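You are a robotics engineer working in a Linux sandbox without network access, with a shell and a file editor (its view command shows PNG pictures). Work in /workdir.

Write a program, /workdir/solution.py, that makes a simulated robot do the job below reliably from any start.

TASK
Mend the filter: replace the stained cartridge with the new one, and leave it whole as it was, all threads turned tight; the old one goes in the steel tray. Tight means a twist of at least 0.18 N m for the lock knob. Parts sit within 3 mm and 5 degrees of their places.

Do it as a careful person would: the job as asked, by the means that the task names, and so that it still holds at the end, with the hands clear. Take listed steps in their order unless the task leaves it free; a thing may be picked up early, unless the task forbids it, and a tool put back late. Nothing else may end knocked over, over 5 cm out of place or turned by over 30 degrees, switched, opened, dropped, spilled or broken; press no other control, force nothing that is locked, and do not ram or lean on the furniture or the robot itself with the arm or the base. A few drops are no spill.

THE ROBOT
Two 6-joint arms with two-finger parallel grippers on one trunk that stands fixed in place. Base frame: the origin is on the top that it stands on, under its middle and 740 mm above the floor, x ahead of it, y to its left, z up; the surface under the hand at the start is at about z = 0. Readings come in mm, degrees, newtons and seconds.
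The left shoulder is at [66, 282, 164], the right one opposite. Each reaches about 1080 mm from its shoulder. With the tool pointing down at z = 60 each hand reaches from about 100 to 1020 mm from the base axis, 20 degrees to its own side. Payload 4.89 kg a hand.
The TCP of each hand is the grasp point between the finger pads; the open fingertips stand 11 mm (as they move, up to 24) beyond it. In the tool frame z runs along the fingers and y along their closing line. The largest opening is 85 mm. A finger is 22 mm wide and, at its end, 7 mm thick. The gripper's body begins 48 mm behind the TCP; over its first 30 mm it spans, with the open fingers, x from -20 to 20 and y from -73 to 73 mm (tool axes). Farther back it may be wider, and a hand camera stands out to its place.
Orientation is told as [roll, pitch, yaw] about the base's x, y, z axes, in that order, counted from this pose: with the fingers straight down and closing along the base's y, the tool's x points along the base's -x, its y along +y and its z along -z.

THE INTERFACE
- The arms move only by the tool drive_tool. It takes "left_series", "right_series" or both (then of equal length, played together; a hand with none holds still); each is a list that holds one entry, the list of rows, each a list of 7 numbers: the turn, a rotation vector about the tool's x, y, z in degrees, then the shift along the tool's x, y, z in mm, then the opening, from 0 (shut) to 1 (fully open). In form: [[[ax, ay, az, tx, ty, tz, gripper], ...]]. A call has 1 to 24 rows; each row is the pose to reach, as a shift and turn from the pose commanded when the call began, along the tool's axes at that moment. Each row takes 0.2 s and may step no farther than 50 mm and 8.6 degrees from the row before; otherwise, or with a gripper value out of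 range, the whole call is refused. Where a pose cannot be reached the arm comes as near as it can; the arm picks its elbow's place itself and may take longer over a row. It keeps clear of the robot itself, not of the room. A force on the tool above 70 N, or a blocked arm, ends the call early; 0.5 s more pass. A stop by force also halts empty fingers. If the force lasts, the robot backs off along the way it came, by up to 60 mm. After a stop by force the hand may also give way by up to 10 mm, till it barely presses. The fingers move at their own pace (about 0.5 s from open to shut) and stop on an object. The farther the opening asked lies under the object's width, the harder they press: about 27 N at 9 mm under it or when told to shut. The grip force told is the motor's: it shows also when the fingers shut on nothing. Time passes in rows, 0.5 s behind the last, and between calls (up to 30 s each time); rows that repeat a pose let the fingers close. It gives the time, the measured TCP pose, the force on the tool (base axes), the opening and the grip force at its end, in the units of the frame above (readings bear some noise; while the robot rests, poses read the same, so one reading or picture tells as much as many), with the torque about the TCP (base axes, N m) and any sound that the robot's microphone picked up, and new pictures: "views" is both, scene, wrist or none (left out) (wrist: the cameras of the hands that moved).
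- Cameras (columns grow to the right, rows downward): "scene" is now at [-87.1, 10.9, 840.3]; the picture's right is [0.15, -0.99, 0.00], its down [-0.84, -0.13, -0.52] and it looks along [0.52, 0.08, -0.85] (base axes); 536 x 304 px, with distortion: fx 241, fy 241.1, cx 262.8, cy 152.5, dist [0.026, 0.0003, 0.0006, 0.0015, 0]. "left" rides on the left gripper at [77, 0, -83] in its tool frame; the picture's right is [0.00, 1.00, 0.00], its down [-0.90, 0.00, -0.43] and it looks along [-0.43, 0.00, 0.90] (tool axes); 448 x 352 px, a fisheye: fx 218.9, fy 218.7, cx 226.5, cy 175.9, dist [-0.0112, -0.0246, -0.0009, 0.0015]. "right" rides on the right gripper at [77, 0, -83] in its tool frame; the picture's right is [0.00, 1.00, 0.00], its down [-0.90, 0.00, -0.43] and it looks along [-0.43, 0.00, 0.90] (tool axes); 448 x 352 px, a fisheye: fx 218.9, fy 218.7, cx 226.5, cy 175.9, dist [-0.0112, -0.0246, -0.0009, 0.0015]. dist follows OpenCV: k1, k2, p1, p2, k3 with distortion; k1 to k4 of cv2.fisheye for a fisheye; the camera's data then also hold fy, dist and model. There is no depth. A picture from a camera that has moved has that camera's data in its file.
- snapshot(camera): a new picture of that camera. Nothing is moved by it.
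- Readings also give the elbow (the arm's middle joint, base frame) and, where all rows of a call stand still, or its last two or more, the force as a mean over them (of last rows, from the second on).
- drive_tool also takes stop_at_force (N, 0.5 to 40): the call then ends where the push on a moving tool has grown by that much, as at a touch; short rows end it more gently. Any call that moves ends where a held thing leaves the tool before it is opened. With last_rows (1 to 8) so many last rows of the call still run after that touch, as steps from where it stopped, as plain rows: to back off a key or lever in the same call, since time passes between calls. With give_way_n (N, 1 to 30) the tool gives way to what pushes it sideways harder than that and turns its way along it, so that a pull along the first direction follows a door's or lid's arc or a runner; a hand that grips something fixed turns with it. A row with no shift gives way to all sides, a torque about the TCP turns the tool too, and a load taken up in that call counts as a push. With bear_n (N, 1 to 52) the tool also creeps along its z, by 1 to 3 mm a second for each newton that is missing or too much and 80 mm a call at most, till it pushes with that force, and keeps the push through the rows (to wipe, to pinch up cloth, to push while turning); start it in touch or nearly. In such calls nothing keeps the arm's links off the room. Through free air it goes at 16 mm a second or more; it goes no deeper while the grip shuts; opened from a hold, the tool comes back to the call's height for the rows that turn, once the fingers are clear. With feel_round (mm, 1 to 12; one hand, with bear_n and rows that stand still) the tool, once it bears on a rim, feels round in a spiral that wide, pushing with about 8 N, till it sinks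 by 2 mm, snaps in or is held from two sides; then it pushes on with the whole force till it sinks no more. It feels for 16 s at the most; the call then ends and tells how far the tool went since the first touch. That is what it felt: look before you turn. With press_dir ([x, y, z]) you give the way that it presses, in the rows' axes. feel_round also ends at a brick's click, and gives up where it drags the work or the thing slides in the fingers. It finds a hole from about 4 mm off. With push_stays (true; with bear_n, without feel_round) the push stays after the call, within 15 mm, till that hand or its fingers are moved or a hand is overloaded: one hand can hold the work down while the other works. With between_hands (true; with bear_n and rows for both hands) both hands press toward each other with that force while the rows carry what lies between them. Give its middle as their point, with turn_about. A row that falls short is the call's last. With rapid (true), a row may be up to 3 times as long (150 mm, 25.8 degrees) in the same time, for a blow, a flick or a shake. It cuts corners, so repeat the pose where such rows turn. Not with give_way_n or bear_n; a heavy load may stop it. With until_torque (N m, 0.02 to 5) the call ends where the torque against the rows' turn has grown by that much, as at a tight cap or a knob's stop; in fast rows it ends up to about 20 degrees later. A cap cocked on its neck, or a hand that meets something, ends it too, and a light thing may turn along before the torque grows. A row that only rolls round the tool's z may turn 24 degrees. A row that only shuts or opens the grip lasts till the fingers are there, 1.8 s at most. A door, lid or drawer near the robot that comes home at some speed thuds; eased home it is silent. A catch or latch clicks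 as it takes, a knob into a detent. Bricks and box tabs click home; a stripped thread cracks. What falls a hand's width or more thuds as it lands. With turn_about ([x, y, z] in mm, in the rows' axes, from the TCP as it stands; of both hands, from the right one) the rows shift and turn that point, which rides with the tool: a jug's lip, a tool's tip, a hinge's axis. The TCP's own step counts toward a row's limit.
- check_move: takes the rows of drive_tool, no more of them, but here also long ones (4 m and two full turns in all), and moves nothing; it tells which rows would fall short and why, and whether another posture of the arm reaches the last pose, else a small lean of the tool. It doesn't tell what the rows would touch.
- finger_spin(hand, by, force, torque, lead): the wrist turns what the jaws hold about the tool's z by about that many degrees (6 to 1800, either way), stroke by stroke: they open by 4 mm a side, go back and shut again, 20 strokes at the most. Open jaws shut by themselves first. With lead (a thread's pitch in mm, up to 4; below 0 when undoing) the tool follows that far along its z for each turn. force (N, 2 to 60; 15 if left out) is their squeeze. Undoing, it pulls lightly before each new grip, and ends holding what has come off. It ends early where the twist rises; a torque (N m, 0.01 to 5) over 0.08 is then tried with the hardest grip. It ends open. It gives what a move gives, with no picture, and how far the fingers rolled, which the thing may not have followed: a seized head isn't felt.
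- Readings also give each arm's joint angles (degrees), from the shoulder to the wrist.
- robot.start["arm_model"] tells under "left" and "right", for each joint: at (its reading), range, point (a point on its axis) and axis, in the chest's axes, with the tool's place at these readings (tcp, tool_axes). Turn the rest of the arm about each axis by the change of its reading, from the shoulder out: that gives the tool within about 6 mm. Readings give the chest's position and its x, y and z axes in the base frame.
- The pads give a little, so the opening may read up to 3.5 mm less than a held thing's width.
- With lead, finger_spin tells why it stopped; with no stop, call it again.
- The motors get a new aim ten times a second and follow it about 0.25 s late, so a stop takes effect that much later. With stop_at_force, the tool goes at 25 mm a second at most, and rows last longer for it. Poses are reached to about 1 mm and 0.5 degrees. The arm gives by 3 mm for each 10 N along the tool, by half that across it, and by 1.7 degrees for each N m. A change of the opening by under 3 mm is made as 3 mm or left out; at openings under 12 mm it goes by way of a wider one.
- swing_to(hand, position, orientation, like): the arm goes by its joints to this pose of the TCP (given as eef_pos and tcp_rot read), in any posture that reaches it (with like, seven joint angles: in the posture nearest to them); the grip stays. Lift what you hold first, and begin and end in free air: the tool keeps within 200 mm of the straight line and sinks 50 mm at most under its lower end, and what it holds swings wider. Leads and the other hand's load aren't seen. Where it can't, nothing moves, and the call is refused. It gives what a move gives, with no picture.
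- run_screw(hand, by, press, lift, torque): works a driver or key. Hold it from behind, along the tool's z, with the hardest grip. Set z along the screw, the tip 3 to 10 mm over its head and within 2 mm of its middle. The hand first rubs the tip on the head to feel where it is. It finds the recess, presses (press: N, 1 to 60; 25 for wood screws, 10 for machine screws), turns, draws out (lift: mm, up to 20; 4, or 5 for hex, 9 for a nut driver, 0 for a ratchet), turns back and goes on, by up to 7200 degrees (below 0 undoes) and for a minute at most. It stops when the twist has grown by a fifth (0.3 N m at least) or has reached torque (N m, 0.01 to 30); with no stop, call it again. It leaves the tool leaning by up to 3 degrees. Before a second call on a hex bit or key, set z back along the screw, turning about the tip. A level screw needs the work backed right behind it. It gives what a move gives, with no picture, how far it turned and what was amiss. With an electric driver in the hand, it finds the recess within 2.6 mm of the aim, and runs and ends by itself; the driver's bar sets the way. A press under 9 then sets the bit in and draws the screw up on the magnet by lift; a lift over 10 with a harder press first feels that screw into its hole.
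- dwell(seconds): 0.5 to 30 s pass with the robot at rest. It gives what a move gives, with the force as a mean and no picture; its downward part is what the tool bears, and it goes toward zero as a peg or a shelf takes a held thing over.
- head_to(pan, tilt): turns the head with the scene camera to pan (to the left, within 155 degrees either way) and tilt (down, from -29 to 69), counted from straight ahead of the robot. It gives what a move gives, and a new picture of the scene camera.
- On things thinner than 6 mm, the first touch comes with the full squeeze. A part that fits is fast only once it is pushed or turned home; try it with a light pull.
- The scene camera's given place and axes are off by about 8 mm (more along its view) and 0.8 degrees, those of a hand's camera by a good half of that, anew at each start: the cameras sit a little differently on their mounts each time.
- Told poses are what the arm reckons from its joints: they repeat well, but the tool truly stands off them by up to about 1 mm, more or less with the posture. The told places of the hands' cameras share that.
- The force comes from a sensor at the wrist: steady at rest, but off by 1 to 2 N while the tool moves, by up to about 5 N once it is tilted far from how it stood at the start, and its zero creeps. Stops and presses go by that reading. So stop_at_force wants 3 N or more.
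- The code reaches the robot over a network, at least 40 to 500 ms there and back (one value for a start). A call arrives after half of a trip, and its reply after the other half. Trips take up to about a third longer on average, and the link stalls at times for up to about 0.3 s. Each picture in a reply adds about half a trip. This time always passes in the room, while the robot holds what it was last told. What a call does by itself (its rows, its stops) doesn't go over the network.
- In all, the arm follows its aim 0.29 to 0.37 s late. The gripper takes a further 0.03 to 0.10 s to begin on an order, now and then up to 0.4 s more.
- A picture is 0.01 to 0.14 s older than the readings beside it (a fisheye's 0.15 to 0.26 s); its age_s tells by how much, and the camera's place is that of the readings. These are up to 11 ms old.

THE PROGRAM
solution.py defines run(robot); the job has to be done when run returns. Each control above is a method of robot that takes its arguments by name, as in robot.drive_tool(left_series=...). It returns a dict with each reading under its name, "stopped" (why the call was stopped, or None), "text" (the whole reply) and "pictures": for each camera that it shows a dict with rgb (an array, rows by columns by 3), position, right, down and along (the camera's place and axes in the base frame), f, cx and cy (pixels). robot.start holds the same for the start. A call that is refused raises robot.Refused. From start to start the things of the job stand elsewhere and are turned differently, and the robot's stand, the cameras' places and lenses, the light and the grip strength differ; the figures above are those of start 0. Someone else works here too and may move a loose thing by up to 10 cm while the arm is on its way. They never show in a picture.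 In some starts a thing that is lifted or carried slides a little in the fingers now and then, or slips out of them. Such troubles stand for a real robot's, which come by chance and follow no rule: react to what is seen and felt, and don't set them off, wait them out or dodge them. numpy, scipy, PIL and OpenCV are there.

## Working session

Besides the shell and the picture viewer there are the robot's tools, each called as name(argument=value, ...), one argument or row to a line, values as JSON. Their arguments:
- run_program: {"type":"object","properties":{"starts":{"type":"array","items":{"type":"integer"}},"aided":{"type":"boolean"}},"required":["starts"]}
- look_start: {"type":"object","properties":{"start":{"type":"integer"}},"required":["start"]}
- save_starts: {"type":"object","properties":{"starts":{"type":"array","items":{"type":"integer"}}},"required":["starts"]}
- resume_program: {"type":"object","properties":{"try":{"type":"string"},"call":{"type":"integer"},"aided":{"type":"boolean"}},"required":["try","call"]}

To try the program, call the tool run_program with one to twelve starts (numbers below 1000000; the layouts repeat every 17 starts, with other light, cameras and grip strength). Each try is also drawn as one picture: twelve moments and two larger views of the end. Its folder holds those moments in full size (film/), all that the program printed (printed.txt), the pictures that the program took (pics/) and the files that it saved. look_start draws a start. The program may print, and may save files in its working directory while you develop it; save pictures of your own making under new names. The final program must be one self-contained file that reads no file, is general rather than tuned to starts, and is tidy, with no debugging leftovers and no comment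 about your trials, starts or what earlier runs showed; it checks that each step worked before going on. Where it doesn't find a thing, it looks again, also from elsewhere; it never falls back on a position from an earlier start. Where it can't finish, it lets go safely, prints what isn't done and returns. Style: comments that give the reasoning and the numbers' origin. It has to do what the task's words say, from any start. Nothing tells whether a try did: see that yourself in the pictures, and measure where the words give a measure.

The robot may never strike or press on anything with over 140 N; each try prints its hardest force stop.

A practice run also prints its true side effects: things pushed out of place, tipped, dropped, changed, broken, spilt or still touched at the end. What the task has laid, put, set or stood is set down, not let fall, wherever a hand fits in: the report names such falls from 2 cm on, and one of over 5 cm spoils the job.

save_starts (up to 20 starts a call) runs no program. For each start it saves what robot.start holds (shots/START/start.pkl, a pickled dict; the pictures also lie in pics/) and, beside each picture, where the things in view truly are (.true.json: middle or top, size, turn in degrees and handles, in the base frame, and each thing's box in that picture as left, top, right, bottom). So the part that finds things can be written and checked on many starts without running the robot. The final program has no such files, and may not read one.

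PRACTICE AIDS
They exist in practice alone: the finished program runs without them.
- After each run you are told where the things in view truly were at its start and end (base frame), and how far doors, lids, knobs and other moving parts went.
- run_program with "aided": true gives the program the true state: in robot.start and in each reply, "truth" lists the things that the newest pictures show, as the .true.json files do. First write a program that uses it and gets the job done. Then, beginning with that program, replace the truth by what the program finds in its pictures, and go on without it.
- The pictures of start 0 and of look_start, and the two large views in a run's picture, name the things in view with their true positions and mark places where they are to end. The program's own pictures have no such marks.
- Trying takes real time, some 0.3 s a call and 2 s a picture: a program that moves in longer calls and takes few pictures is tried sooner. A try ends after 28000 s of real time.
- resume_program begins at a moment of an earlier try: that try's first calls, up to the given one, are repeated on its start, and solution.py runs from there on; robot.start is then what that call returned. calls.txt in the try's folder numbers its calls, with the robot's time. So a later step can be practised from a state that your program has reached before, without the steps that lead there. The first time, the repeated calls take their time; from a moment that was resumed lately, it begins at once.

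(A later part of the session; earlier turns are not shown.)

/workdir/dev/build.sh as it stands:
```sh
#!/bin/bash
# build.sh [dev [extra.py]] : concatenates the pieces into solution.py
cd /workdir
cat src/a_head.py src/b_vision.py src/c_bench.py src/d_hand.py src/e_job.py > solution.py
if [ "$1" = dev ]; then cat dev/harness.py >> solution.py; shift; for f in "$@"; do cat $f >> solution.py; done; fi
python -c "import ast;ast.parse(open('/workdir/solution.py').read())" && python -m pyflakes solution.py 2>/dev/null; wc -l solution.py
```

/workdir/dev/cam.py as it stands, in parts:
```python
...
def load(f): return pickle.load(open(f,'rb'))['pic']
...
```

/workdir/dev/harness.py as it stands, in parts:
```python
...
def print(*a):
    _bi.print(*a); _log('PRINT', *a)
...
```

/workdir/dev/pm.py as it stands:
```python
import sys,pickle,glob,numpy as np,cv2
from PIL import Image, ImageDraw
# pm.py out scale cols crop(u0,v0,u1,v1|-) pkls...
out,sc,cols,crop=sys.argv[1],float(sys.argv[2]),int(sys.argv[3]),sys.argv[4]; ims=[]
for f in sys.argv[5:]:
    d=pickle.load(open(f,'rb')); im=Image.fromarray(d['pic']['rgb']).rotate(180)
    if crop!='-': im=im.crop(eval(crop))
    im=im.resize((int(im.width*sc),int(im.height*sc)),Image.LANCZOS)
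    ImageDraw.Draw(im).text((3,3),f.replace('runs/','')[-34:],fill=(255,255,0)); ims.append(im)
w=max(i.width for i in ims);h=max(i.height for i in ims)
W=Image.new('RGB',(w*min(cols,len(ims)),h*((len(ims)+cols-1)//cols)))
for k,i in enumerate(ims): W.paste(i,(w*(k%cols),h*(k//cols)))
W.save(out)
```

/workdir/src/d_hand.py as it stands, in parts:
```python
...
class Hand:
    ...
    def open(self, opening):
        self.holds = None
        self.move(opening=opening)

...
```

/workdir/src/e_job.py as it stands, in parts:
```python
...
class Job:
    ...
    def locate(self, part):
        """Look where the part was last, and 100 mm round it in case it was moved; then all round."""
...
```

View /tmp/b.png

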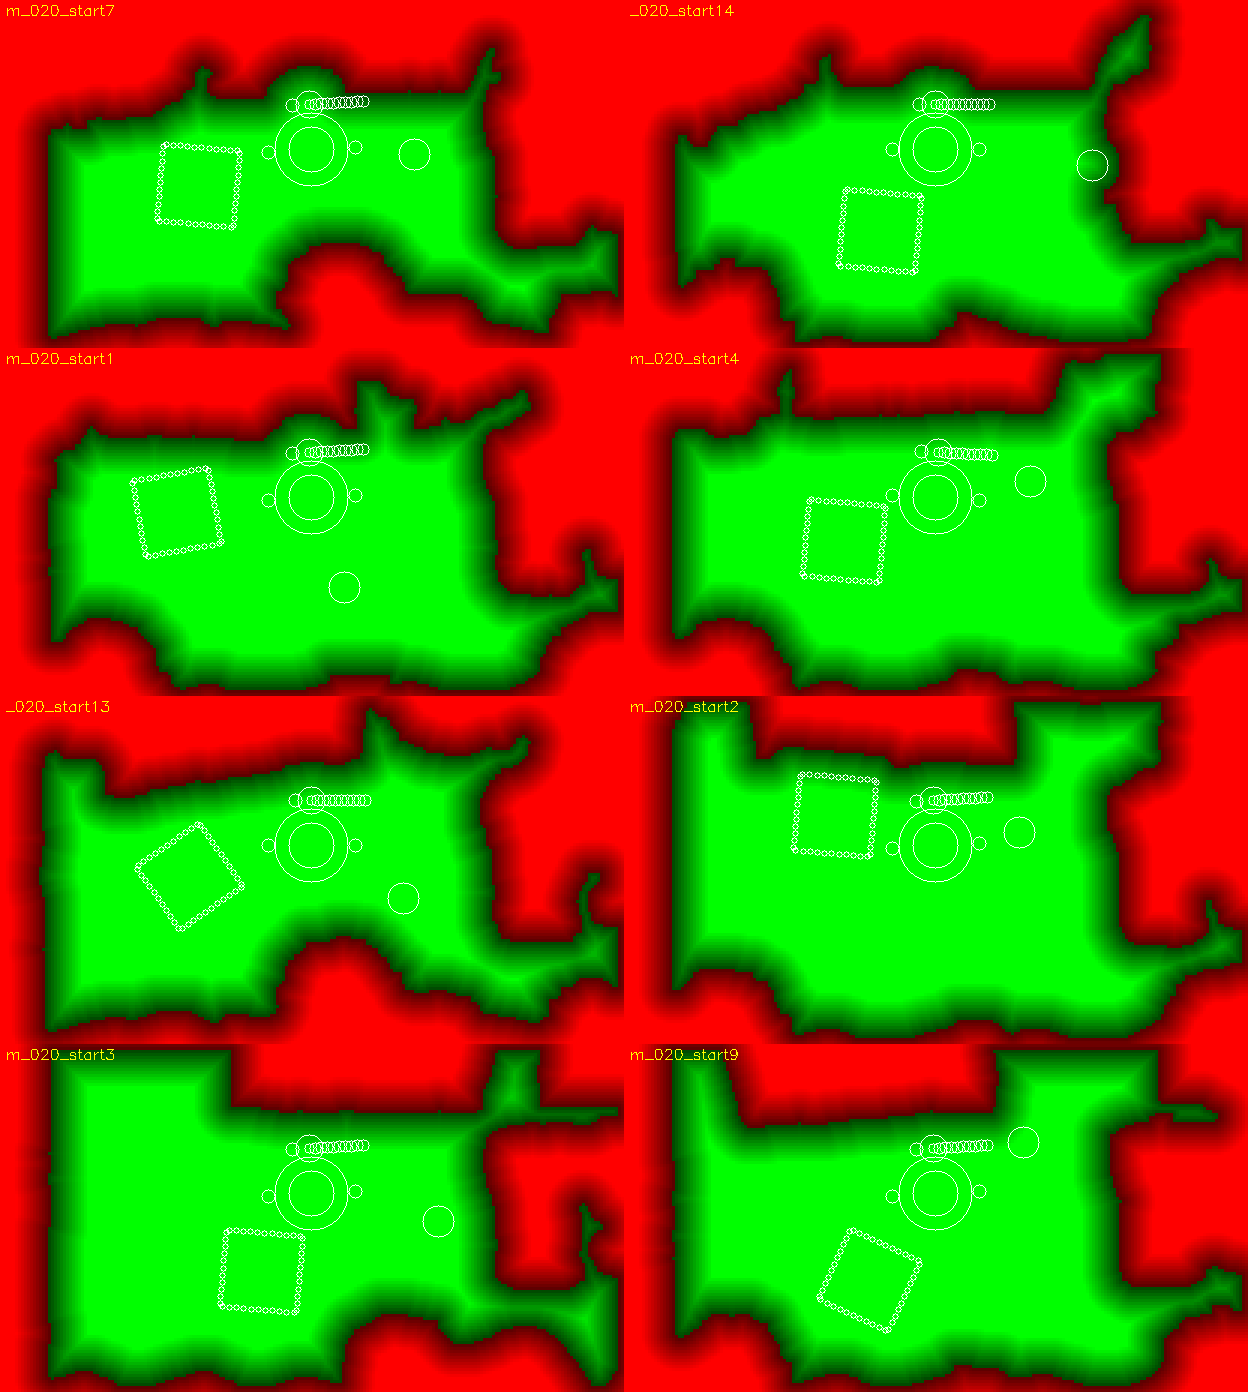

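```bash
cd /workdir; dev/build.sh dev
```

```text
1163 solution.py
```

run_program(
  starts=[1,4,7,13,14,5,8,10,11,12,15,16],
  aided=true,
)

```text
start 1: the program ran to its end; ended at 686 s after 355 calls; force stops 0; side effects: none; picture: runs/021_start1/film.png
truly, at the start (base frame, mm): new cartridge middle [207.0, 19.0, 38.0], turned 9.0 degrees; filter housing middle [355.0, 70.0, 87.0], turned -90.0 degrees; lock knob middle [355.0, 70.0, 159.0], turned -90.0 degrees; stained cartridge middle [355.0, 70.0, 70.0], turned -90.0 degrees; filter scrap top [339.0, 294.0, 4.0], turned -83.0 degrees; leaflet middle [569.0, 208.0, 133.0], turned -93.0 degrees; steel tray middle [339.0, 294.0, 14.0], turned -83.0 degrees
truly, at the end (base frame, mm): new cartridge middle [355.0, 70.0, 70.0], turned 53.0 degrees; filter housing middle [355.0, 70.0, 87.0], turned -90.0 degrees; lock knob middle [355.0, 70.0, 159.0], turned -137.0 degrees; stained cartridge middle [330.0, 294.0, 42.0], turned -90.0 degrees; filter scrap top [339.0, 294.0, 4.0], turned -83.0 degrees; leaflet middle [569.0, 208.0, 133.0], turned -93.0 degrees; steel tray middle [339.0, 294.0, 14.0], turned -83.0 degrees; leaflet middle [614.0, -520.0, 133.0], turned -90.0 degrees; enamel dish middle [415.0, -305.0, 25.0], turned -90.0 degrees; press frame middle [395.0, -520.0, 62.0], turned -90.0 degrees; cucumber piece middle [306.0, -305.0, 21.0], turned -90.0 degrees; cucumber piece middle [244.0, -305.0, 21.0], turned -90.0 degrees
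Trying again: the lock knob slid in the fingers.
Trying again: the lock knob slid in the fingers.
Done: the filter is whole and tight, with the new cartridge in it and the old one in the tray.

start 4: the program ran to its end; ended at 623 s after 310 calls; force stops 0; side effects: none; picture: runs/021_start4/film.png
truly, at the start (base frame, mm): new cartridge middle [383.0, -87.0, 38.0], turned 68.0 degrees; filter housing middle [355.0, 70.0, 87.0], turned -90.0 degrees; lock knob middle [355.0, 70.0, 159.0], turned -90.0 degrees; stained cartridge middle [355.0, 70.0, 70.0], turned -90.0 degrees; filter scrap top [283.0, 219.0, 4.0], turned -94.0 degrees; cup peg middle [385.0, 600.0, 48.0], turned 90.0 degrees; cup peg middle [320.0, 600.0, 48.0], turned 90.0 degrees; leaflet middle [606.0, 92.0, 133.0], turned -88.0 degrees
truly, at the end (base frame, mm): new cartridge middle [355.0, 70.0, 70.0], turned 126.0 degrees; filter housing middle [355.0, 70.0, 87.0], turned -90.0 degrees; lock knob middle [355.0, 70.0, 159.0], turned -152.0 degrees; stained cartridge middle [283.0, 223.0, 42.0], turned -90.0 degrees; filter scrap top [283.0, 219.0, 4.0], turned -94.0 degrees; steel tray middle [283.0, 219.0, 14.0], turned -94.0 degrees; leaflet middle [606.0, 92.0, 133.0], turned -88.0 degrees; leaflet middle [614.0, -520.0, 133.0], turned -90.0 degrees; press frame middle [395.0, -520.0, 62.0], turned -90.0 degrees; enamel dish middle [415.0, -305.0, 25.0], turned -90.0 degrees; cucumber piece middle [306.0, -305.0, 21.0], turned -90.0 degrees; cucumber piece middle [244.0, -305.0, 21.0], turned -90.0 degrees; yoke bar middle [260.0, -520.0, 8.0], turned -90.0 degrees
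Done: the filter is whole and tight, with the new cartridge in it and the old one in the tray.

start 7: the program ran to its end; ended at 562 s after 301 calls; force stops 0; side effects: none; picture: runs/021_start7/film.png
truly, at the start (base frame, mm): new cartridge middle [299.0, 299.0, 38.0], turned -179.0 degrees; filter housing middle [305.0, 470.0, 87.0], turned -90.0 degrees; sealing collar middle [305.0, 470.0, 116.0], turned -90.0 degrees; lock knob middle [305.0, 470.0, 159.0], turned -90.0 degrees; stained cartridge middle [305.0, 470.0, 70.0], turned -90.0 degrees; filter scrap top [250.0, 659.0, 4.0], turned -92.0 degrees; chopstick cup middle [180.0, 1070.0, 40.0], turned -90.0 degrees; cup peg middle [270.0, 1075.0, 48.0], turned 90.0 degrees; cup peg middle [335.0, 1075.0, 48.0], turned 90.0 degrees; cup peg middle [270.0, 1000.0, 48.0], turned 90.0 degrees; enamel dish middle [365.0, 95.0, 25.0], turned -90.0 degrees; cup divider middle [150.0, 985.0, 47.0], turned -90.0 degrees; scourer dish middle [80.0, 1075.0, 14.0], turned 90.0 degrees; leaflet middle [564.0, -120.0, 133.0], turned -90.0 degrees; cup peg middle [335.0, 1000.0, 48.0], turned 90.0 degrees; cucumber piece middle [256.0, 95.0, 21.0], turned -90.0 degrees
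truly, at the end (base frame, mm): new cartridge middle [304.0, 470.0, 70.0], turned -179.0 degrees; filter housing middle [305.0, 471.0, 87.0], turned -90.0 degrees; lock knob middle [305.0, 470.0, 159.0], turned -176.0 degrees; stained cartridge middle [245.0, 661.0, 42.0], turned -90.0 degrees; filter scrap top [250.0, 659.0, 4.0], turned -92.0 degrees; leaflet middle [512.0, 425.0, 133.0], turned -88.0 degrees; steel tray middle [250.0, 659.0, 14.0], turned -92.0 degrees; leaflet middle [564.0, -120.0, 133.0], turned -90.0 degrees; press frame middle [345.0, -120.0, 62.0], turned -90.0 degrees; enamel dish middle [365.0, 95.0, 25.0], turned -90.0 degrees; cucumber piece middle [256.0, 95.0, 21.0], turned -90.0 degrees; cucumber piece middle [194.0, 95.0, 21.0], turned -90.0 degrees; yoke bar middle [210.0, -120.0, 8.0], turned -90.0 degrees; bamboo board middle [225.0, 95.0, 5.0], turned -90.0 degrees
Done: the filter is whole and tight, with the new cartridge in it and the old one in the tray.

start 13: the program ran to its end; ended at 795 s after 463 calls; force stops 0; side effects: none; picture: runs/021_start13/film.png
truly, at the start (base frame, mm): new cartridge middle [220.0, 316.0, 38.0], turned 166.0 degrees; filter housing middle [305.0, 470.0, 87.0], turned -90.0 degrees; sealing collar middle [305.0, 470.0, 116.0], turned -90.0 degrees; lock knob middle [305.0, 470.0, 159.0], turned -90.0 degrees; stained cartridge middle [305.0, 470.0, 70.0], turned -90.0 degrees; filter scrap top [263.0, 671.0, 4.0], turned -55.0 degrees; chopstick cup middle [180.0, 1070.0, 40.0], turned -90.0 degrees; cup peg middle [270.0, 1075.0, 48.0], turned 90.0 degrees; cup peg middle [335.0, 1075.0, 48.0], turned 90.0 degrees; cup peg middle [270.0, 1000.0, 48.0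], turned 90.0 degrees; cup divider middle [150.0, 985.0, 47.0], turned -90.0 degrees; scourer dish middle [80.0, 1075.0, 14.0], turned 90.0 degrees; cup peg middle [335.0, 1000.0, 48.0], turned 90.0 degrees; enamel dish middle [365.0, 95.0, 25.0], turned -90.0 degrees; cucumber piece middle [256.0, 95.0, 21.0], turned -90.0 degrees; leaflet middle [564.0, -120.0, 133.0], turned -90.0 degrees
truly, at the end (base frame, mm): new cartridge middle [305.0, 471.0, 70.0], turned 0.0 degrees; filter housing middle [305.0, 471.0, 87.0], turned -105.0 degrees; lock knob middle [305.0, 470.0, 159.0], turned -64.0 degrees; stained cartridge middle [253.0, 675.0, 42.0], turned -90.0 degrees; filter scrap top [263.0, 671.0, 4.0], turned -55.0 degrees; leaflet middle [528.0, 611.0, 133.0], turned -82.0 degrees; steel tray middle [263.0, 671.0, 14.0], turned -55.0 degrees; leaflet middle [564.0, -120.0, 133.0], turned -90.0 degrees; press frame middle [345.0, -120.0, 62.0], turned -90.0 degrees; enamel dish middle [365.0, 95.0, 25.0], turned -90.0 degrees; cucumber piece middle [256.0, 95.0, 21.0], turned -90.0 degrees; yoke bar middle [210.0, -120.0, 8.0], turned -90.0 degrees; cucumber piece middle [194.0, 95.0, 21.0], turned -90.0 degrees; bamboo board middle [225.0, 95.0, 5.0], turned -90.0 degrees
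Trying again: the housing slid in the fingers.
Trying again: the housing slid in the fingers.
Trying again: the lock knob slid in the fingers.
Done: the filter is whole and tight, with the new cartridge in it and the old one in the tray.

start 14: the program ran to its end; ended at 607 s after 299 calls; force stops 0; side effects: none; picture: runs/021_start14/film.png
truly, at the start (base frame, mm): new cartridge middle [325.0, -196.0, 38.0], turned -90.0 degrees; filter housing middle [355.0, 70.0, 87.0], turned -90.0 degrees; lock knob middle [355.0, 70.0, 159.0], turned -90.0 degrees; stained cartridge middle [355.0, 70.0, 70.0], turned -90.0 degrees; filter scrap top [217.0, 167.0, 4.0], turned -94.0 degrees; leaflet middle [571.0, 19.0, 133.0], turned -91.0 degrees; enamel dish middle [415.0, -305.0, 25.0], turned -90.0 degrees
truly, at the end (base frame, mm): new cartridge middle [355.0, 69.0, 70.0], turned -15.0 degrees; filter housing middle [354.0, 70.0, 87.0], turned -90.0 degrees; lock knob middle [355.0, 70.0, 159.0], turned -132.0 degrees; stained cartridge middle [220.0, 163.0, 42.0], turned -90.0 degrees; filter scrap top [217.0, 167.0, 4.0], turned -94.0 degrees; leaflet middle [571.0, 19.0, 133.0], turned -91.0 degrees; steel tray middle [217.0, 167.0, 14.0], turned -94.0 degrees; leaflet middle [614.0, -520.0, 133.0], turned -90.0 degrees; enamel dish middle [415.0, -305.0, 25.0], turned -90.0 degrees; press frame middle [395.0, -520.0, 62.0], turned -90.0 degrees; cucumber piece middle [306.0, -305.0, 21.0], turned -90.0 degrees; cucumber piece middle [244.0, -305.0, 21.0], turned -90.0 degrees
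Done: the filter is whole and tight, with the new cartridge in it and the old one in the tray.

start 5: the program ran to its end; ended at 620 s after 375 calls; force stops 0; side effects: none; picture: runs/021_start5/film.png
truly, at the start (base frame, mm): new cartridge middle [218.0, 384.0, 38.0], turned -166.0 degrees; filter housing middle [305.0, 520.0, 87.0], turned -90.0 degrees; lock knob middle [305.0, 520.0, 159.0], turned -90.0 degrees; stained cartridge middle [305.0, 520.0, 70.0], turned -90.0 degrees; filter scrap top [227.0, 688.0, 4.0], turned -106.0 degrees; leaflet middle [528.0, 583.0, 133.0], turned -81.0 degrees; leaflet middle [564.0, -70.0, 133.0], turned -90.0 degrees; enamel dish middle [365.0, 145.0, 25.0], turned -90.0 degrees; press frame middle [345.0, -70.0, 62.0], turned -90.0 degrees; cucumber piece middle [256.0, 145.0, 21.0], turned -90.0 degrees
truly, at the end (base frame, mm): new cartridge middle [305.0, 520.0, 70.0], turned -166.0 degrees; filter housing middle [305.0, 520.0, 87.0], turned -90.0 degrees; lock knob middle [305.0, 520.0, 159.0], turned 173.0 degrees; stained cartridge middle [224.0, 691.0, 42.0], turned -90.0 degrees; filter scrap top [227.0, 688.0, 4.0], turned -106.0 degrees; leaflet middle [528.0, 583.0, 133.0], turned -81.0 degrees; steel tray middle [227.0, 688.0, 14.0], turned -106.0 degrees; leaflet middle [564.0, -70.0, 133.0], turned -90.0 degrees; enamel dish middle [365.0, 145.0, 25.0], turned -90.0 degrees; press frame middle [345.0, -70.0, 62.0], turned -90.0 degrees; cucumber piece middle [256.0, 145.0, 21.0], turned -90.0 degrees; cucumber piece middle [194.0, 145.0, 21.0], turned -90.0 degrees; bamboo board middle [225.0, 145.0, 5.0], turned -90.0 degrees
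Done: the filter is whole and tight, with the new cartridge in it and the old one in the tray.

start 8: the program ran to its end; ended at 568 s after 297 calls; force stops 0; side effects: none; picture: runs/021_start8/film.png
truly, at the start (base frame, mm): new cartridge middle [409.0, -83.0, 38.0], turned -59.0 degrees; filter housing middle [355.0, 70.0, 87.0], turned -90.0 degrees; lock knob middle [355.0, 70.0, 159.0], turned -90.0 degrees; stained cartridge middle [355.0, 70.0, 70.0], turned -90.0 degrees; filter scrap top [349.0, 300.0, 4.0], turned -120.0 degrees; leaflet middle [570.0, 103.0, 133.0], turned -92.0 degrees; steel tray middle [349.0, 300.0, 14.0], turned -120.0 degrees; cup peg middle [385.0, 600.0, 48.0], turned 90.0 degrees; enamel dish middle [415.0, -305.0, 25.0], turned -90.0 degrees; cup peg middle [320.0, 600.0, 48.0], turned 90.0 degrees
truly, at the end (base frame, mm): new cartridge middle [355.0, 69.0, 70.0], turned -104.0 degrees; filter housing middle [354.0, 70.0, 87.0], turned -90.0 degrees; lock knob middle [355.0, 70.0, 159.0], turned -134.0 degrees; stained cartridge middle [348.0, 300.0, 42.0], turned -90.0 degrees; filter scrap top [349.0, 300.0, 4.0], turned -120.0 degrees; leaflet middle [570.0, 103.0, 133.0], turned -92.0 degrees; steel tray middle [349.0, 300.0, 14.0], turned -120.0 degrees; leaflet middle [614.0, -520.0, 133.0], turned -90.0 degrees; enamel dish middle [415.0, -305.0, 25.0], turned -90.0 degrees; press frame middle [395.0, -520.0, 62.0], turned -90.0 degrees; cucumber piece middle [306.0, -305.0, 21.0], turned -90.0 degrees; cucumber piece middle [244.0, -305.0, 21.0], turned -90.0 degrees
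Done: the filter is whole and tight, with the new cartridge in it and the old one in the tray.

start 10: the program ran to its end; ended at 297 s after 136 calls; force stops 0; side effects: none; picture: runs/021_start10/film.png
truly, at the start (base frame, mm): new cartridge middle [240.0, 7.0, 38.0], turned 75.0 degrees; filter housing middle [355.0, 70.0, 87.0], turned -90.0 degrees; lock knob middle [355.0, 70.0, 159.0], turned -90.0 degrees; stained cartridge middle [355.0, 70.0, 70.0], turned -90.0 degrees; filter scrap top [283.0, 245.0, 4.0], turned -73.0 degrees; leaflet middle [568.0, 3.0, 133.0], turned -84.0 degrees
truly, at the end (base frame, mm): new cartridge middle [245.0, 22.0, 38.0], turned 99.0 degrees; filter housing middle [279.0, -95.0, 39.0], turned -30.0 degrees; sealing collar middle [355.0, 70.0, 116.0], turned -90.0 degrees; lock knob middle [332.0, -98.0, 9.0], turned -83.0 degrees; stained cartridge middle [355.0, 70.0, 70.0], turned -90.0 degrees; filter scrap top [283.0, 245.0, 4.0], turned -73.0 degrees; leaflet middle [614.0, -520.0, 133.0], turned -90.0 degrees; enamel dish middle [415.0, -305.0, 25.0], turned -90.0 degrees; press frame middle [395.0, -520.0, 62.0], turned -90.0 degrees; leaflet middle [568.0, 3.0, 133.0], turned -84.0 degrees; steel tray middle [283.0, 245.0, 14.0], turned -73.0 degrees; cucumber piece middle [306.0, -305.0, 21.0], turned -90.0 degrees
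Trying again: the housing slipped out of the fingers.
Trying again: the housing slipped out of the fingers.
Stopped: no way to grip the housing is clear. Not done: take off the housing; take off the sealing collar; put the stained cartridge in the steel tray; put in the new cartridge; press on the sealing collar; put on the housing; screw the lock knob tight.

start 11: the program ran to its end; ended at 659 s after 299 calls; force stops 0; side effects: none; picture: runs/021_start11/film.png
truly, at the start (base frame, mm): new cartridge middle [260.0, -134.0, 38.0], turned 174.0 degrees; filter housing middle [355.0, 70.0, 87.0], turned -90.0 degrees; lock knob middle [355.0, 70.0, 159.0], turned -90.0 degrees; stained cartridge middle [355.0, 70.0, 70.0], turned -90.0 degrees; filter scrap top [348.0, 296.0, 4.0], turned -106.0 degrees; steel tray middle [348.0, 296.0, 14.0], turned -106.0 degrees; cup peg middle [385.0, 600.0, 48.0], turned 90.0 degrees; leaflet middle [604.0, 29.0, 133.0], turned -95.0 degrees; cup peg middle [320.0, 600.0, 48.0], turned 90.0 degrees
truly, at the end (base frame, mm): new cartridge middle [355.0, 70.0, 70.0], turned 174.0 degrees; filter housing middle [355.0, 70.0, 87.0], turned -90.0 degrees; lock knob middle [355.0, 70.0, 159.0], turned -160.0 degrees; stained cartridge middle [345.0, 297.0, 42.0], turned -90.0 degrees; filter scrap top [348.0, 296.0, 4.0], turned -106.0 degrees; leaflet middle [604.0, 29.0, 133.0], turned -95.0 degrees; steel tray middle [348.0, 296.0, 14.0], turned -106.0 degrees; press frame middle [395.0, -520.0, 62.0], turned -90.0 degrees; leaflet middle [614.0, -520.0, 133.0], turned -90.0 degrees; enamel dish middle [415.0, -305.0, 25.0], turned -90.0 degrees; cucumber piece middle [306.0, -305.0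, 21.0], turned -90.0 degrees; cucumber piece middle [244.0, -305.0, 21.0], turned -90.0 degrees; yoke bar middle [260.0, -520.0, 8.0], turned -90.0 degrees; bamboo board middle [275.0, -305.0, 5.0], turned -90.0 degrees
Done: the filter is whole and tight, with the new cartridge in it and the old one in the tray.

start 12: the program ran to its end; ended at 632 s after 306 calls; force stops 0; side effects: none; picture: runs/021_start12/film.png
truly, at the start (base frame, mm): new cartridge middle [279.0, -79.0, 38.0], turned 43.0 degrees; filter housing middle [355.0, 70.0, 87.0], turned -90.0 degrees; lock knob middle [355.0, 70.0, 159.0], turned -90.0 degrees; stained cartridge middle [355.0, 70.0, 70.0], turned -90.0 degrees; filter scrap top [263.0, 280.0, 4.0], turned -75.0 degrees; leaflet middle [572.0, 24.0, 133.0], turned -99.0 degrees
truly, at the end (base frame, mm): new cartridge middle [356.0, 69.0, 70.0], turned 44.0 degrees; filter housing middle [355.0, 70.0, 87.0], turned -90.0 degrees; lock knob middle [355.0, 70.0, 159.0], turned -137.0 degrees; stained cartridge middle [263.0, 279.0, 42.0], turned -90.0 degrees; filter scrap top [263.0, 280.0, 4.0], turned -75.0 degrees; leaflet middle [572.0, 24.0, 133.0], turned -99.0 degrees; steel tray middle [263.0, 280.0, 14.0], turned -75.0 degrees; leaflet middle [614.0, -520.0, 133.0], turned -90.0 degrees; enamel dish middle [415.0, -305.0, 25.0], turned -90.0 degrees; press frame middle [395.0, -520.0, 62.0], turned -90.0 degrees; cucumber piece middle [306.0, -305.0, 21.0], turned -90.0 degrees; cucumber piece middle [244.0, -305.0, 21.0], turned -90.0 degrees
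Done: the filter is whole and tight, with the new cartridge in it and the old one in the tray.

start 15: the program ran to its end; ended at 33 s after 21 calls; force stops 0; side effects: none; picture: runs/021_start15/film.png
truly, at the start (base frame, mm): new cartridge middle [351.0, -66.0, 38.0], turned -72.0 degrees; filter housing middle [355.0, 70.0, 87.0], turned -90.0 degrees; lock knob middle [355.0, 70.0, 159.0], turned -90.0 degrees; stained cartridge middle [355.0, 70.0, 70.0], turned -90.0 degrees; filter scrap top [318.0, 220.0, 4.0], turned -80.0 degrees; leaflet middle [566.0, 171.0, 133.0], turned -88.0 degrees; enamel dish middle [415.0, -305.0, 25.0], turned -90.0 degrees; cup peg middle [385.0, 600.0, 48.0], turned 90.0 degrees; cucumber piece middle [306.0, -305.0, 21.0], turned -90.0 degrees
truly, at the end (base frame, mm): new cartridge middle [351.0, -66.0, 38.0], turned -72.0 degrees; filter housing middle [355.0, 70.0, 87.0], turned -90.0 degrees; lock knob middle [355.0, 70.0, 159.0], turned -90.0 degrees; stained cartridge middle [355.0, 70.0, 70.0], turned -90.0 degrees; filter scrap top [318.0, 220.0, 4.0], turned -80.0 degrees; leaflet middle [566.0, 171.0, 133.0], turned -88.0 degrees; steel tray middle [318.0, 220.0, 14.0], turned -80.0 degrees; cup peg middle [385.0, 600.0, 48.0], turned 90.0 degrees
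Stopped: the right arm didn't get to its aim (out of reach). Not done: find the filter, the tray and the new cartridge; get at the new cartridge; take off the lock knob; take off the housing; take off the sealing collar; put the stained cartridge in the steel tray; put in the new cartridge; press on the sealing collar; put on the housing; screw the lock knob tight.

start 16: the program ran to its end; ended at 584 s after 306 calls; force stops 0; side effects: none; picture: runs/021_start16/film.png
truly, at the start (base frame, mm): new cartridge middle [363.0, -61.0, 38.0], turned -48.0 degrees; filter housing middle [355.0, 70.0, 87.0], turned -90.0 degrees; lock knob middle [355.0, 70.0, 159.0], turned -90.0 degrees; stained cartridge middle [355.0, 70.0, 70.0], turned -90.0 degrees; filter scrap top [223.0, 186.0, 4.0], turned -87.0 degrees; leaflet middle [598.0, 94.0, 133.0], turned -87.0 degrees; enamel dish middle [415.0, -305.0, 25.0], turned -90.0 degrees
truly, at the end (base frame, mm): new cartridge middle [356.0, 70.0, 70.0], turned -47.0 degrees; filter housing middle [354.0, 70.0, 87.0], turned -90.0 degrees; lock knob middle [355.0, 70.0, 159.0], turned -134.0 degrees; stained cartridge middle [219.0, 187.0, 42.0], turned -90.0 degrees; filter scrap top [223.0, 186.0, 4.0], turned -87.0 degrees; leaflet middle [598.0, 94.0, 133.0], turned -87.0 degrees; steel tray middle [223.0, 186.0, 14.0], turned -87.0 degrees; leaflet middle [614.0, -520.0, 133.0], turned -90.0 degrees; enamel dish middle [415.0, -305.0, 25.0], turned -90.0 degrees; press frame middle [395.0, -520.0, 62.0], turned -90.0 degrees; cucumber piece middle [306.0, -305.0, 21.0], turned -90.0 degrees; cucumber piece middle [244.0, -305.0, 21.0], turned -90.0 degrees
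Done: the filter is whole and tight, with the new cartridge in it and the old one in the tray.
```

```bash
cd /workdir; echo == 15; cut -c1-200 runs/021_start15/log.txt | tail -32; echo == 10; grep -n "left the tool" -B4 -A1 runs/021_start10/log.txt | cut -c1-330;  tail -22 runs/021_start10/log.txt | cut -c1-250
```

```text
== 15
   1 survey/find_filter/look_from/travel t=1.7 p=[536.0, -166.0, 389.8] r=[0.0, -0.1, 0.0] F=[1.2, 0.1, -0.6] M=-0.01 w=85.2   
   2 survey/find_filter/look_from/travel t=4.3 p=[359.7, -448.9, 390.2] r=[0.1, -0.2, 0.0] F=[0.6, 0.5, 0.5] M=0.0 w=85.2   
   3 survey/find_filter/look_from/look/picture t=5.5 p=[360.0, -449.9, 390.0] r=[-0.1, 0.0, 0.0] F=[0.9, 0.6, 0.1] M=-0.01 w=85.2   
   PIC 01_survey-find_filter new:[351, -66, 38] filter:[355, 70, 87] lock:[355, 70, 159] stained:[355, 70, 70]
   4 survey/find_filter/look_from/travel t=8.3 p=[359.6, -150.6, 390.4] r=[-0.2, -0.1, 0.0] F=[0.8, 0.3, 0.0] M=-0.01 w=85.2   
   5 survey/find_filter/look_from/look/picture t=9.6 p=[359.6, -150.6, 390.5] r=[0.0, -0.1, 0.0] F=[0.7, -0.2, 0.0] M=-0.01 w=85.2   
   PIC 02_survey-find_filter new:[351, -66, 38] filter:[355, 70, 87] lock:[355, 70, 159] stained:[355, 70, 70]
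   # fit_knob [[345.  70.] 168] -> [344.92  71.03]
   6 survey/make_room t=11.3 p=[532.7, 419.9, 390.2] r=[-0.1, 0.0, 0.0] F=[0.2, -0.4, 0.1] M=0.0 w=85.2   
   7 survey/travel t=13.6 p=[345.2, 70.3, 267.4] r=[-0.2, 0.0, 0.0] F=[0.6, 0.8, 0.8] M=0.01 w=85.2   
   8 survey/calibrate/can_reach right hand would fall short: row 12 (row 12: joint 6 at its end (1 is at the shoulder); short by 1.0 mm and 49
   9 survey/calibrate/can_reach every row is in reach
  10 survey/calibrate/roll t=16.1 p=[345.4, 70.3, 267.5] r=[0.0, -0.1, 91.2] F=[0.9, 0.6, 0.1] M=0.01 w=85.2   
  11 survey/calibrate/look/picture t=17.3 p=[345.4, 70.3, 267.5] r=[0.0, -0.1, 91.2] F=[0.7, 0.3, 0.0] M=0.02 w=85.2   
   PIC 03_survey-calibrate new:[351, -66, 38] filter:[355, 70, 87] lock:[355, 70, 159] stained:[355, 70, 70] steel:[318, 220, 14]
   # fit_knob [[344.92  71.03] 168] -> [357.64  66.33]
  12 survey/calibrate/can_reach every row is in reach
  13 survey/calibrate/roll t=19.8 p=[345.5, 70.3, 267.4] r=[0.0, -0.1, 1.3] F=[0.8, 0.3, 0.0] M=-0.01 w=85.2   
  14 survey/calibrate/look/picture t=21.1 p=[345.5, 70.3, 267.4] r=[0.0, -0.1, 1.3] F=[1.2, 0.6, -0.1] M=-0.01 w=85.2   
   PIC 04_survey-calibrate new:[351, -66, 38] filter:[355, 70, 87] lock:[355, 70, 159] stained:[355, 70, 70] steel:[318, 220, 14]
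   # fit_knob [[344.92  71.03] 168] -> [349.93  68.82]
  15 survey/calibrate/can_reach every row is in reach
  16 survey/calibrate/roll t=23.6 p=[345.5, 70.3, 267.3] r=[0.0, -0.1, -88.6] F=[0.7, 0.2, 0.1] M=0.0 w=85.2   
  17 survey/calibrate/look/picture t=24.8 p=[345.5, 70.3, 267.3] r=[0.0, -0.1, -88.6] F=[0.4, 0.0, 0.1] M=0.01 w=85.2   
   PIC 05_survey-calibrate new:[351, -66, 38] filter:[355, 70, 87] lock:[355, 70, 159] stained:[355, 70, 70] steel:[318, 220, 14]
   # fit_knob [[344.92  71.03] 168] -> [353.11  75.02]
   ## solve [] [ 2.14  2.99  5.13  0.3   0.07 -0.25] ['[354.91  70.77 168.  ]'] n=4 None
  18 survey/look_from/travel t=27.0 p=[345.4, 71.1, 390.4] r=[0.1, 0.0, -88.6] F=[1.1, 0.5, 0.0] M=-0.02 w=85.2   
  19 survey/look_from/travel t=30.3 p=[454.3, 255.6, 389.3] r=[0.1, -0.1, -13.9] F=[0.6, 0.6, -0.5] M=0.01 w=85.2   
PRINT Stopped: the right arm didn't get to its aim (out of reach). Not done: find the filter, the tray and the new cartridge; get at the new cartridge; take off the lock knob; take off the housing; ta
  20 let_go/open t=31.5 p=[454.3, 255.4, 389.2] r=[0.0, -0.1, -14.0] F=[0.5, 0.5, -0.4] M=0.01 w=85.2   
  21 let_go t=32.8 p=[454.3, 255.4, 389.2] r=[0.0, -0.1, -14.0] F=[0.5, 0.7, -0.4] M=0.01 w=85.2   
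== 10
137- 101 remove/get/take_off t=219.2 p=[355.2, 69.2, 315.3] r=[0.0, -0.2, 2.9] F=[-0.5, -0.5, -1.4] M=-0.01 w=42.1   HELD housing [-0.2, -0.2, -70.3] tilt 0
138- 102 remove/park/plan/can_reach every row is in reach
139-   # plan [housing [ 205.01 -145.88    0.  ] [0]] -> Pose([ 205.01 -145.88  132.97],3,0,64)
140- 103 remove/park/set_down/travel t=223.1 p=[204.5, -146.0, 315.0] r=[0.1, -0.1, 2.9] F=[-0.3, 0.2, -0.9] M=-0.01 w=42.1   HELD housing [-0.5, 0.0, -70.0] tilt 0
141: 104 remove/park/set_down/lower t=230.4 p=[204.9, -145.8, 151.0] r=[0.1, -0.1, 2.9] F=[-0.6, 0.1, 0.4] M=0.01 w=0.0 stopped in row 18 (left hand): the held thing left the tool; the commanded pose is now the measured one  HELD housing [0.1, 0.8, -88.0] tilt 0
142-PRINT Trying again: the housing slipped out of the fingers.
--
167- 121 remove/get/pick/close_in/look/picture t=264.3 p=[203.9, -145.3, 132.6] r=[0.0, -0.3, 2.9] F=[-0.5, 0.3, 0.9] M=0.0 w=41.6   HELD housing [1.1, 0.3, -69.6] tilt 0
168-   PIC 15_remove-get-pick-close_in new:[240, 7, 38] filter:[205, -145, 63] sealing:[355, 70, 116] lock:[310, -90, 9] stained:[355, 70, 70] steel:[283, 245, 14]
169-   # fit_hole [housing [ 203.9 -145.3  132.6] 126.00] -> [ 202.8  -145.85]
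170-   ## close_in [housing Pose([ 205.4  -145.3   132.97],3,0,64)] -0.07 True
171: 122 remove/get/pick t=266.5 p=[203.8, -145.6, 313.9] r=[0.1, -0.3, 2.9] F=[-0.3, 0.6, -0.2] M=-0.02 w=0.0 stopped in row 5 (left hand): the held thing left the tool; the commanded pose is now the measured one  HELD housing [72.2, 57.6, -271.9] tilt 88
172-PRINT Trying again: the housing slipped out of the fingers.
 123 let_go/open t=268.0 p=[203.9, -145.7, 313.9] r=[0.2, -0.3, 2.9] F=[-0.5, 0.3, -0.2] M=-0.01 w=22.1   
 124 let_go t=269.2 p=[203.9, -145.7, 313.9] r=[0.2, -0.3, 2.9] F=[-0.4, 0.4, 0.0] M=-0.02 w=22.1   
 125 feel_for/travel t=271.7 p=[355.8, 69.8, 241.4] r=[0.1, -0.2, 2.9] F=[-0.8, 0.4, 0.4] M=-0.02 w=16.1   
 126 feel_for/touch/lower t=275.3 p=[355.9, 69.7, 179.3] r=[0.3, -0.3, 2.9] F=[-0.3, 0.3, 0.7] M=0.0 w=16.1   
 127 feel_for/touch/lower t=278.2 p=[356.3, 69.8, 166.3] r=[0.2, -0.3, 2.9] F=[-0.3, 0.5, 0.6] M=-0.01 w=16.1   
 128 feel_for t=279.7 p=[356.1, 69.9, 240.0] r=[0.2, -0.4, 2.9] F=[-0.5, 0.9, -0.1] M=-0.02 w=16.1   
   ## feel_for [housing] nan None
 129 remove/get/pick/locate/look_from/travel t=281.3 p=[354.8, 69.8, 367.1] r=[0.2, -0.4, 2.9] F=[-0.5, 0.4, -0.3] M=-0.02 w=16.1   
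 130 remove/get/pick/locate/look_from/travel t=283.6 p=[204.4, -145.2, 364.5] r=[0.3, -0.5, -0.1] F=[-0.3, 0.4, 0.0] M=-0.01 w=85.1   
 131 remove/get/pick/locate/look_from/look/picture t=284.8 p=[204.7, -144.9, 364.6] r=[0.1, -0.3, -0.1] F=[-0.4, 0.8, 0.0] M=0.0 w=85.1   
   PIC 16_remove-get-pick-locate new:[245, 22, 38] filter:[279, -95, 39]/tilt90 sealing:[355, 70, 116] lock:[332, -98, 9] stained:[355, 70, 70]
   # find_upright [housing [ 205.4 -145.3] 130] -> []
 132 remove/get/pick/locate/look_from/travel t=286.3 p=[204.5, -145.1, 388.8] r=[0.1, -0.3, -0.2] F=[-0.4, 0.4, 0.0] M=-0.03 w=85.1   
 133 remove/get/pick/locate/look_from/travel t=289.8 p=[475.0, 289.2, 392.1] r=[0.0, -0.3, -0.2] F=[-0.2, -0.1, 0.1] M=-0.01 w=85.1   
 134 remove/get/pick/locate/look_from/look/picture t=291.0 p=[475.2, 289.0, 392.1] r=[0.2, -0.4, -0.2] F=[-0.5, -0.1, 0.1] M=-0.01 w=85.1   
   PIC 17_remove-get-pick-locate new:[245, 22, 38] filter:[279, -95, 39]/tilt90 sealing:[355, 70, 116] lock:[332, -98, 9] stained:[355, 70, 70] steel:[283, 245, 14]
   # find_upright [housing [355.12  69.61] 450] -> [[0.62 [515.62 195.61]] [0.51 [656.62  32.11]] [0.41 [643.12 165.61]] [0.31 [755.62 177.61]]]
   # note [housing [515.62 195.61]] -> None
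   # plan [housing [515.62 195.61   0.  ]] -> None
PRINT Stopped: no way to grip the housing is clear. Not done: take off the housing; take off the sealing collar; put the stained cartridge in the steel tray; put in the new cartridge; press on the sealing collar; put on the housing; screw the lock kn
 135 let_go/open t=295.6 p=[475.2, 289.0, 392.1] r=[0.2, -0.4, -0.1] F=[-0.5, -0.1, 0.3] M=-0.01 w=85.1   
 136 let_go t=296.9 p=[475.2, 289.1, 393.1] r=[0.2, -0.4, -0.2] F=[-0.6, -0.1, -0.1] M=-0.01 w=85.1   
```

```bash
cd /workdir; for s in 1 13; do echo == $s; grep -n "slid in" -B9 runs/021_start$s/log.txt | grep -E "HELD|fit_hole|PRINT" | sed -E 's/r=\[.*M=[-0-9.]+//' | cut -c1-200; done
```

```text
== 1
358- 242 install/pick/close_in/look/picture t=461.3 p=[285.1, -73.4, 26.3]  w=32.4   HELD lock [-0.1, 0.4, -17.3] tilt 0
360-   # fit_hole [lock knob [285.1 -73.4  26.3] 18.00] -> [285.56 -73.52]
362- 243 install/pick t=463.3 p=[285.0, -73.3, 207.9]  w=32.4   HELD lock [0.0, 0.3, -16.9] tilt 0
363- 244 install/hold_over_rod/travel t=464.9 p=[354.7, 69.9, 208.3]  w=31.9   HELD lock [0.3, 0.1, -12.3] tilt 0
364- 245 install/hold_over_rod/picture t=465.8 p=[354.8, 69.5, 208.2]  w=31.9   HELD lock [0.2, 0.5, -12.2] tilt 0
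366-   # fit_hole [lock knob [285.56 -73.52] 18.00] -> None
367:PRINT Trying again: the lock knob slid in the fingers.
408- 272 install/pick/close_in/look/picture t=515.8 p=[265.3, -51.0, 26.3]  w=32.4   HELD lock [-0.3, 0.0, -17.3] tilt 1
410-   # fit_hole [lock knob [265.3 -51.   26.3] 18.00] -> [265.57 -50.84]
412- 273 install/pick t=517.7 p=[265.2, -50.0, 208.8]  w=32.4   HELD lock [-0.2, 0.0, -16.8] tilt 1
413- 274 install/hold_over_rod/travel t=519.3 p=[355.2, 70.2, 207.7]  w=31.9   HELD lock [-0.2, -0.2, -12.7] tilt 0
414- 275 install/hold_over_rod/picture t=520.2 p=[355.3, 70.0, 207.4]  w=31.9   HELD lock [-0.3, 0.0, -13.4] tilt 0
416-   # fit_hole [lock knob [265.57 -50.84] 18.00] -> None
417:PRINT Trying again: the lock knob slid in the fingers.
== 13
413- 296 install/pick/close_in/look/picture t=475.6 p=[128.2, 806.1, 133.3]  w=41.7   HELD housing [-0.2, 0.9, -70.3] tilt 0
415-   # fit_hole [housing [128.2 806.1 133.3] 126.00] -> [128.98 806.34]
417- 297 install/pick t=477.5 p=[128.3, 806.0, 315.5]  w=41.1   HELD housing [0.7, 1.0, -70.5] tilt 0
418- 298 install/hold_over_rod/travel t=480.1 p=[303.6, 470.3, 314.4]  w=40.5   HELD housing [0.4, -0.3, -71.4] tilt 0
419- 299 install/hold_over_rod/picture t=481.0 p=[304.0, 470.4, 314.6]  w=40.5   HELD housing [0.0, -0.4, -70.6] tilt 0
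421-   # fit_hole [housing [128.98 806.34] 126.00] -> [128.08 806.3 ]
422:PRINT Trying again: the housing slid in the fingers.
463- 326 install/pick/close_in/look/picture t=528.1 p=[348.4, 291.3, 133.4]  w=40.5   HELD housing [0.6, -1.3, -70.4] tilt 0
465-   # fit_hole [housing [348.4 291.3 133.4] 126.00] -> [349.07 291.05]
467- 327 install/pick t=530.0 p=[347.8, 291.0, 314.7]  w=40.0   HELD housing [1.2, -1.0, -73.7] tilt 0
468- 328 install/hold_over_rod/travel t=531.8 p=[303.4, 469.9, 315.0]  w=40.0   HELD housing [1.6, -0.9, -74.0] tilt 0
469- 329 install/hold_over_rod/picture t=532.7 p=[303.6, 470.1, 315.1]  w=40.0   HELD housing [1.4, -1.1, -73.1] tilt 0
471-   # fit_hole [housing [349.07 291.05] 126.00] -> [346.15 291.23]
472:PRINT Trying again: the housing slid in the fingers.
551- 381 install/pick/close_in/look/picture t=624.7 p=[359.2, 586.3, 25.8]  w=33.7   HELD lock [0.8, 0.7, -16.8] tilt 2
553-   # fit_hole [lock knob [359.2 586.3  25.8] 18.00] -> [359.56 585.94]
555- 382 install/pick t=626.6 p=[359.0, 586.3, 208.2]  w=33.7   HELD lock [0.0, -0.3, -22.2] tilt 1
556- 383 install/hold_over_rod/travel t=627.9 p=[303.3, 470.4, 207.5]  w=33.2   HELD lock [0.7, -0.4, -22.5] tilt 1
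557- 384 install/hold_over_rod/picture t=628.9 p=[303.5, 470.5, 207.6]  w=33.2   HELD lock [0.5, -0.5, -22.6] tilt 1
559-   # fit_hole [lock knob [359.56 585.94] 18.00] -> None
560:PRINT Trying again: the lock knob slid in the fingers.
```

```bash
cd /workdir; python dev/pm.py /tmp/p.png 2 2 - runs/021_start10/{14,16}*.pkl; python - <<'E'
import pickle
d=pickle.load(open('/workdir/runs/021_start10/16_remove-get-pick-locate.pkl','rb'))
for t in d['truth']:
    if t['name'] in ('filter housing','lock knob','sealing collar','new cartridge'): print(t)
E
ls runs/021_start10/film runs/021_start10/*.png
```

```text
{'name': 'new cartridge', 'centre': [245.0, 22.0, 38.0], 'size': [54.0, 54.0, 75.0], 'yaw': 99.0, 'tilt': 0, 'foot_top_z': [0.0, 75.0]}
{'name': 'filter housing', 'centre': [279.0, -95.0, 39.0], 'size': [78.0, 78.0, 126.0], 'yaw': -30.0, 'tilt': 90, 'foot_top_z': [-11.0, 89.0]}
{'name': 'sealing collar', 'centre': [355.0, 70.0, 116.0], 'size': [38.0, 36.0, 18.0], 'yaw': -90.0, 'tilt': 0, 'foot_top_z': [107.0, 125.0]}
{'name': 'lock knob', 'centre': [332.0, -98.0, 9.0], 'size': [34.0, 32.0, 18.0], 'yaw': -83.0, 'tilt': 0, 'foot_top_z': [0.0, 18.0]}
runs/021_start10/film.png

runs/021_start10/film:
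00_0s.png
01_17s.png
02_39s.png
03_64s.png
04_82s.png
05_103s.png
06_124s.png
07_148s.png
08_178s.png
09_219s.png
10_258s.png
11_297s.png
```

View /tmp/p.png

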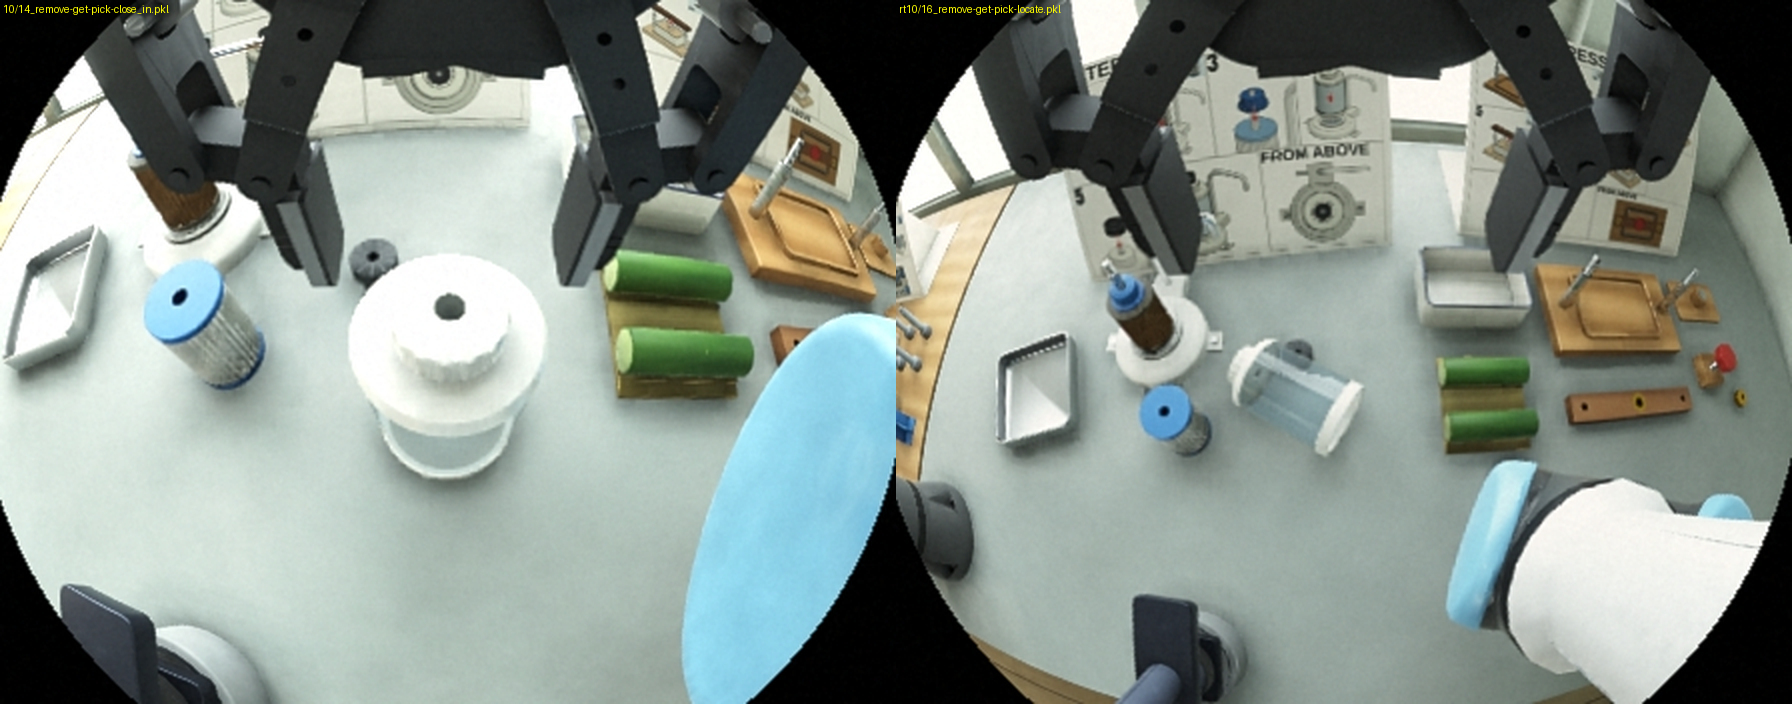

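```bash
cd /workdir; ls dev; cat dev/x*.py 2>/dev/null | head -40; grep -n "install/pick/locate/look_from/travel" runs/021_start16/log.txt | head -2 | cut -c1-150; grep -E "## solve|## centre|# note|spout_b" runs/021_start16/log.txt | cut -c1-170 | head -20; head -5 runs/021_start16/calls.txt | cut -c1-150; wc -l runs/021_start16/calls.txt
```

```text
aided1.py
aided2.py
bm.py
build.sh
cam.py
data.py
harness.py
lib0.py
lib1.py
mont.py
pm.py
remap.py
slides.py
229: 158 install/pick/locate/look_from/travel t=285.3 p=[362.7, -56.8, 315.7] r=[0.0, 0.1, -0.1] F=[-0.9, -0.3, -0.1] M=0.03 w=85.1   
266: 182 install/pick/locate/look_from/travel t=326.6 p=[355.7, 70.8, 258.3] r=[0.1, 0.1, 3.1] F=[-0.7, 0.0, -0.6] M=0.0 w=15.8   
   ## solve [] [ 0.48 -0.36  0.45  0.06  0.04  0.02] ['[353.88  70.11 168.  ]'] n=5 None
   # spout_bearing [[] [353.88  70.11]] -> 3.00
   # note [new cartridge [361.83 -57.92]] -> None
   ## centre_on_knob [] [355.27  70.27] None
   # note [lock knob [249.1 -39.7  26.5]] -> None
   # note [lock knob [247.78 -39.94]] -> None
   # note [housing [378.7 250.  133.2]] -> None
   # note [housing [377.44 249.78]] -> None
   ## solve [] [ 1.54  0.1  -1.38 -0.01  0.28  0.13] ['[353.86  70.09 168.  ]', '[378.15 250.2  126.  ]'] n=8 None
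   # note [sealing collar [ 284.5 -144.8   29.4]] -> None
   # note [sealing collar [ 283.45 -144.55]] -> None
   # note [stained cartridge [219.  186.8  91.8]] -> None
   # note [stained cartridge [218.38 187.13]] -> None
   # note [new cartridge [360.83 -60.42]] -> None
   # note [sealing collar [ 280.95 -144.05]] -> None
   # note [housing [377.94 251.78]] -> None
   # note [lock knob [246.78 -39.44]] -> None
   # note [lock knob [247.28  37.56]] -> None
1 2.0 s drive_tool
2 4.2 s drive_tool
3 5.1 s drive_tool
4 7.1 s drive_tool
5 8.4 s drive_tool
306 runs/021_start16/calls.txt
```

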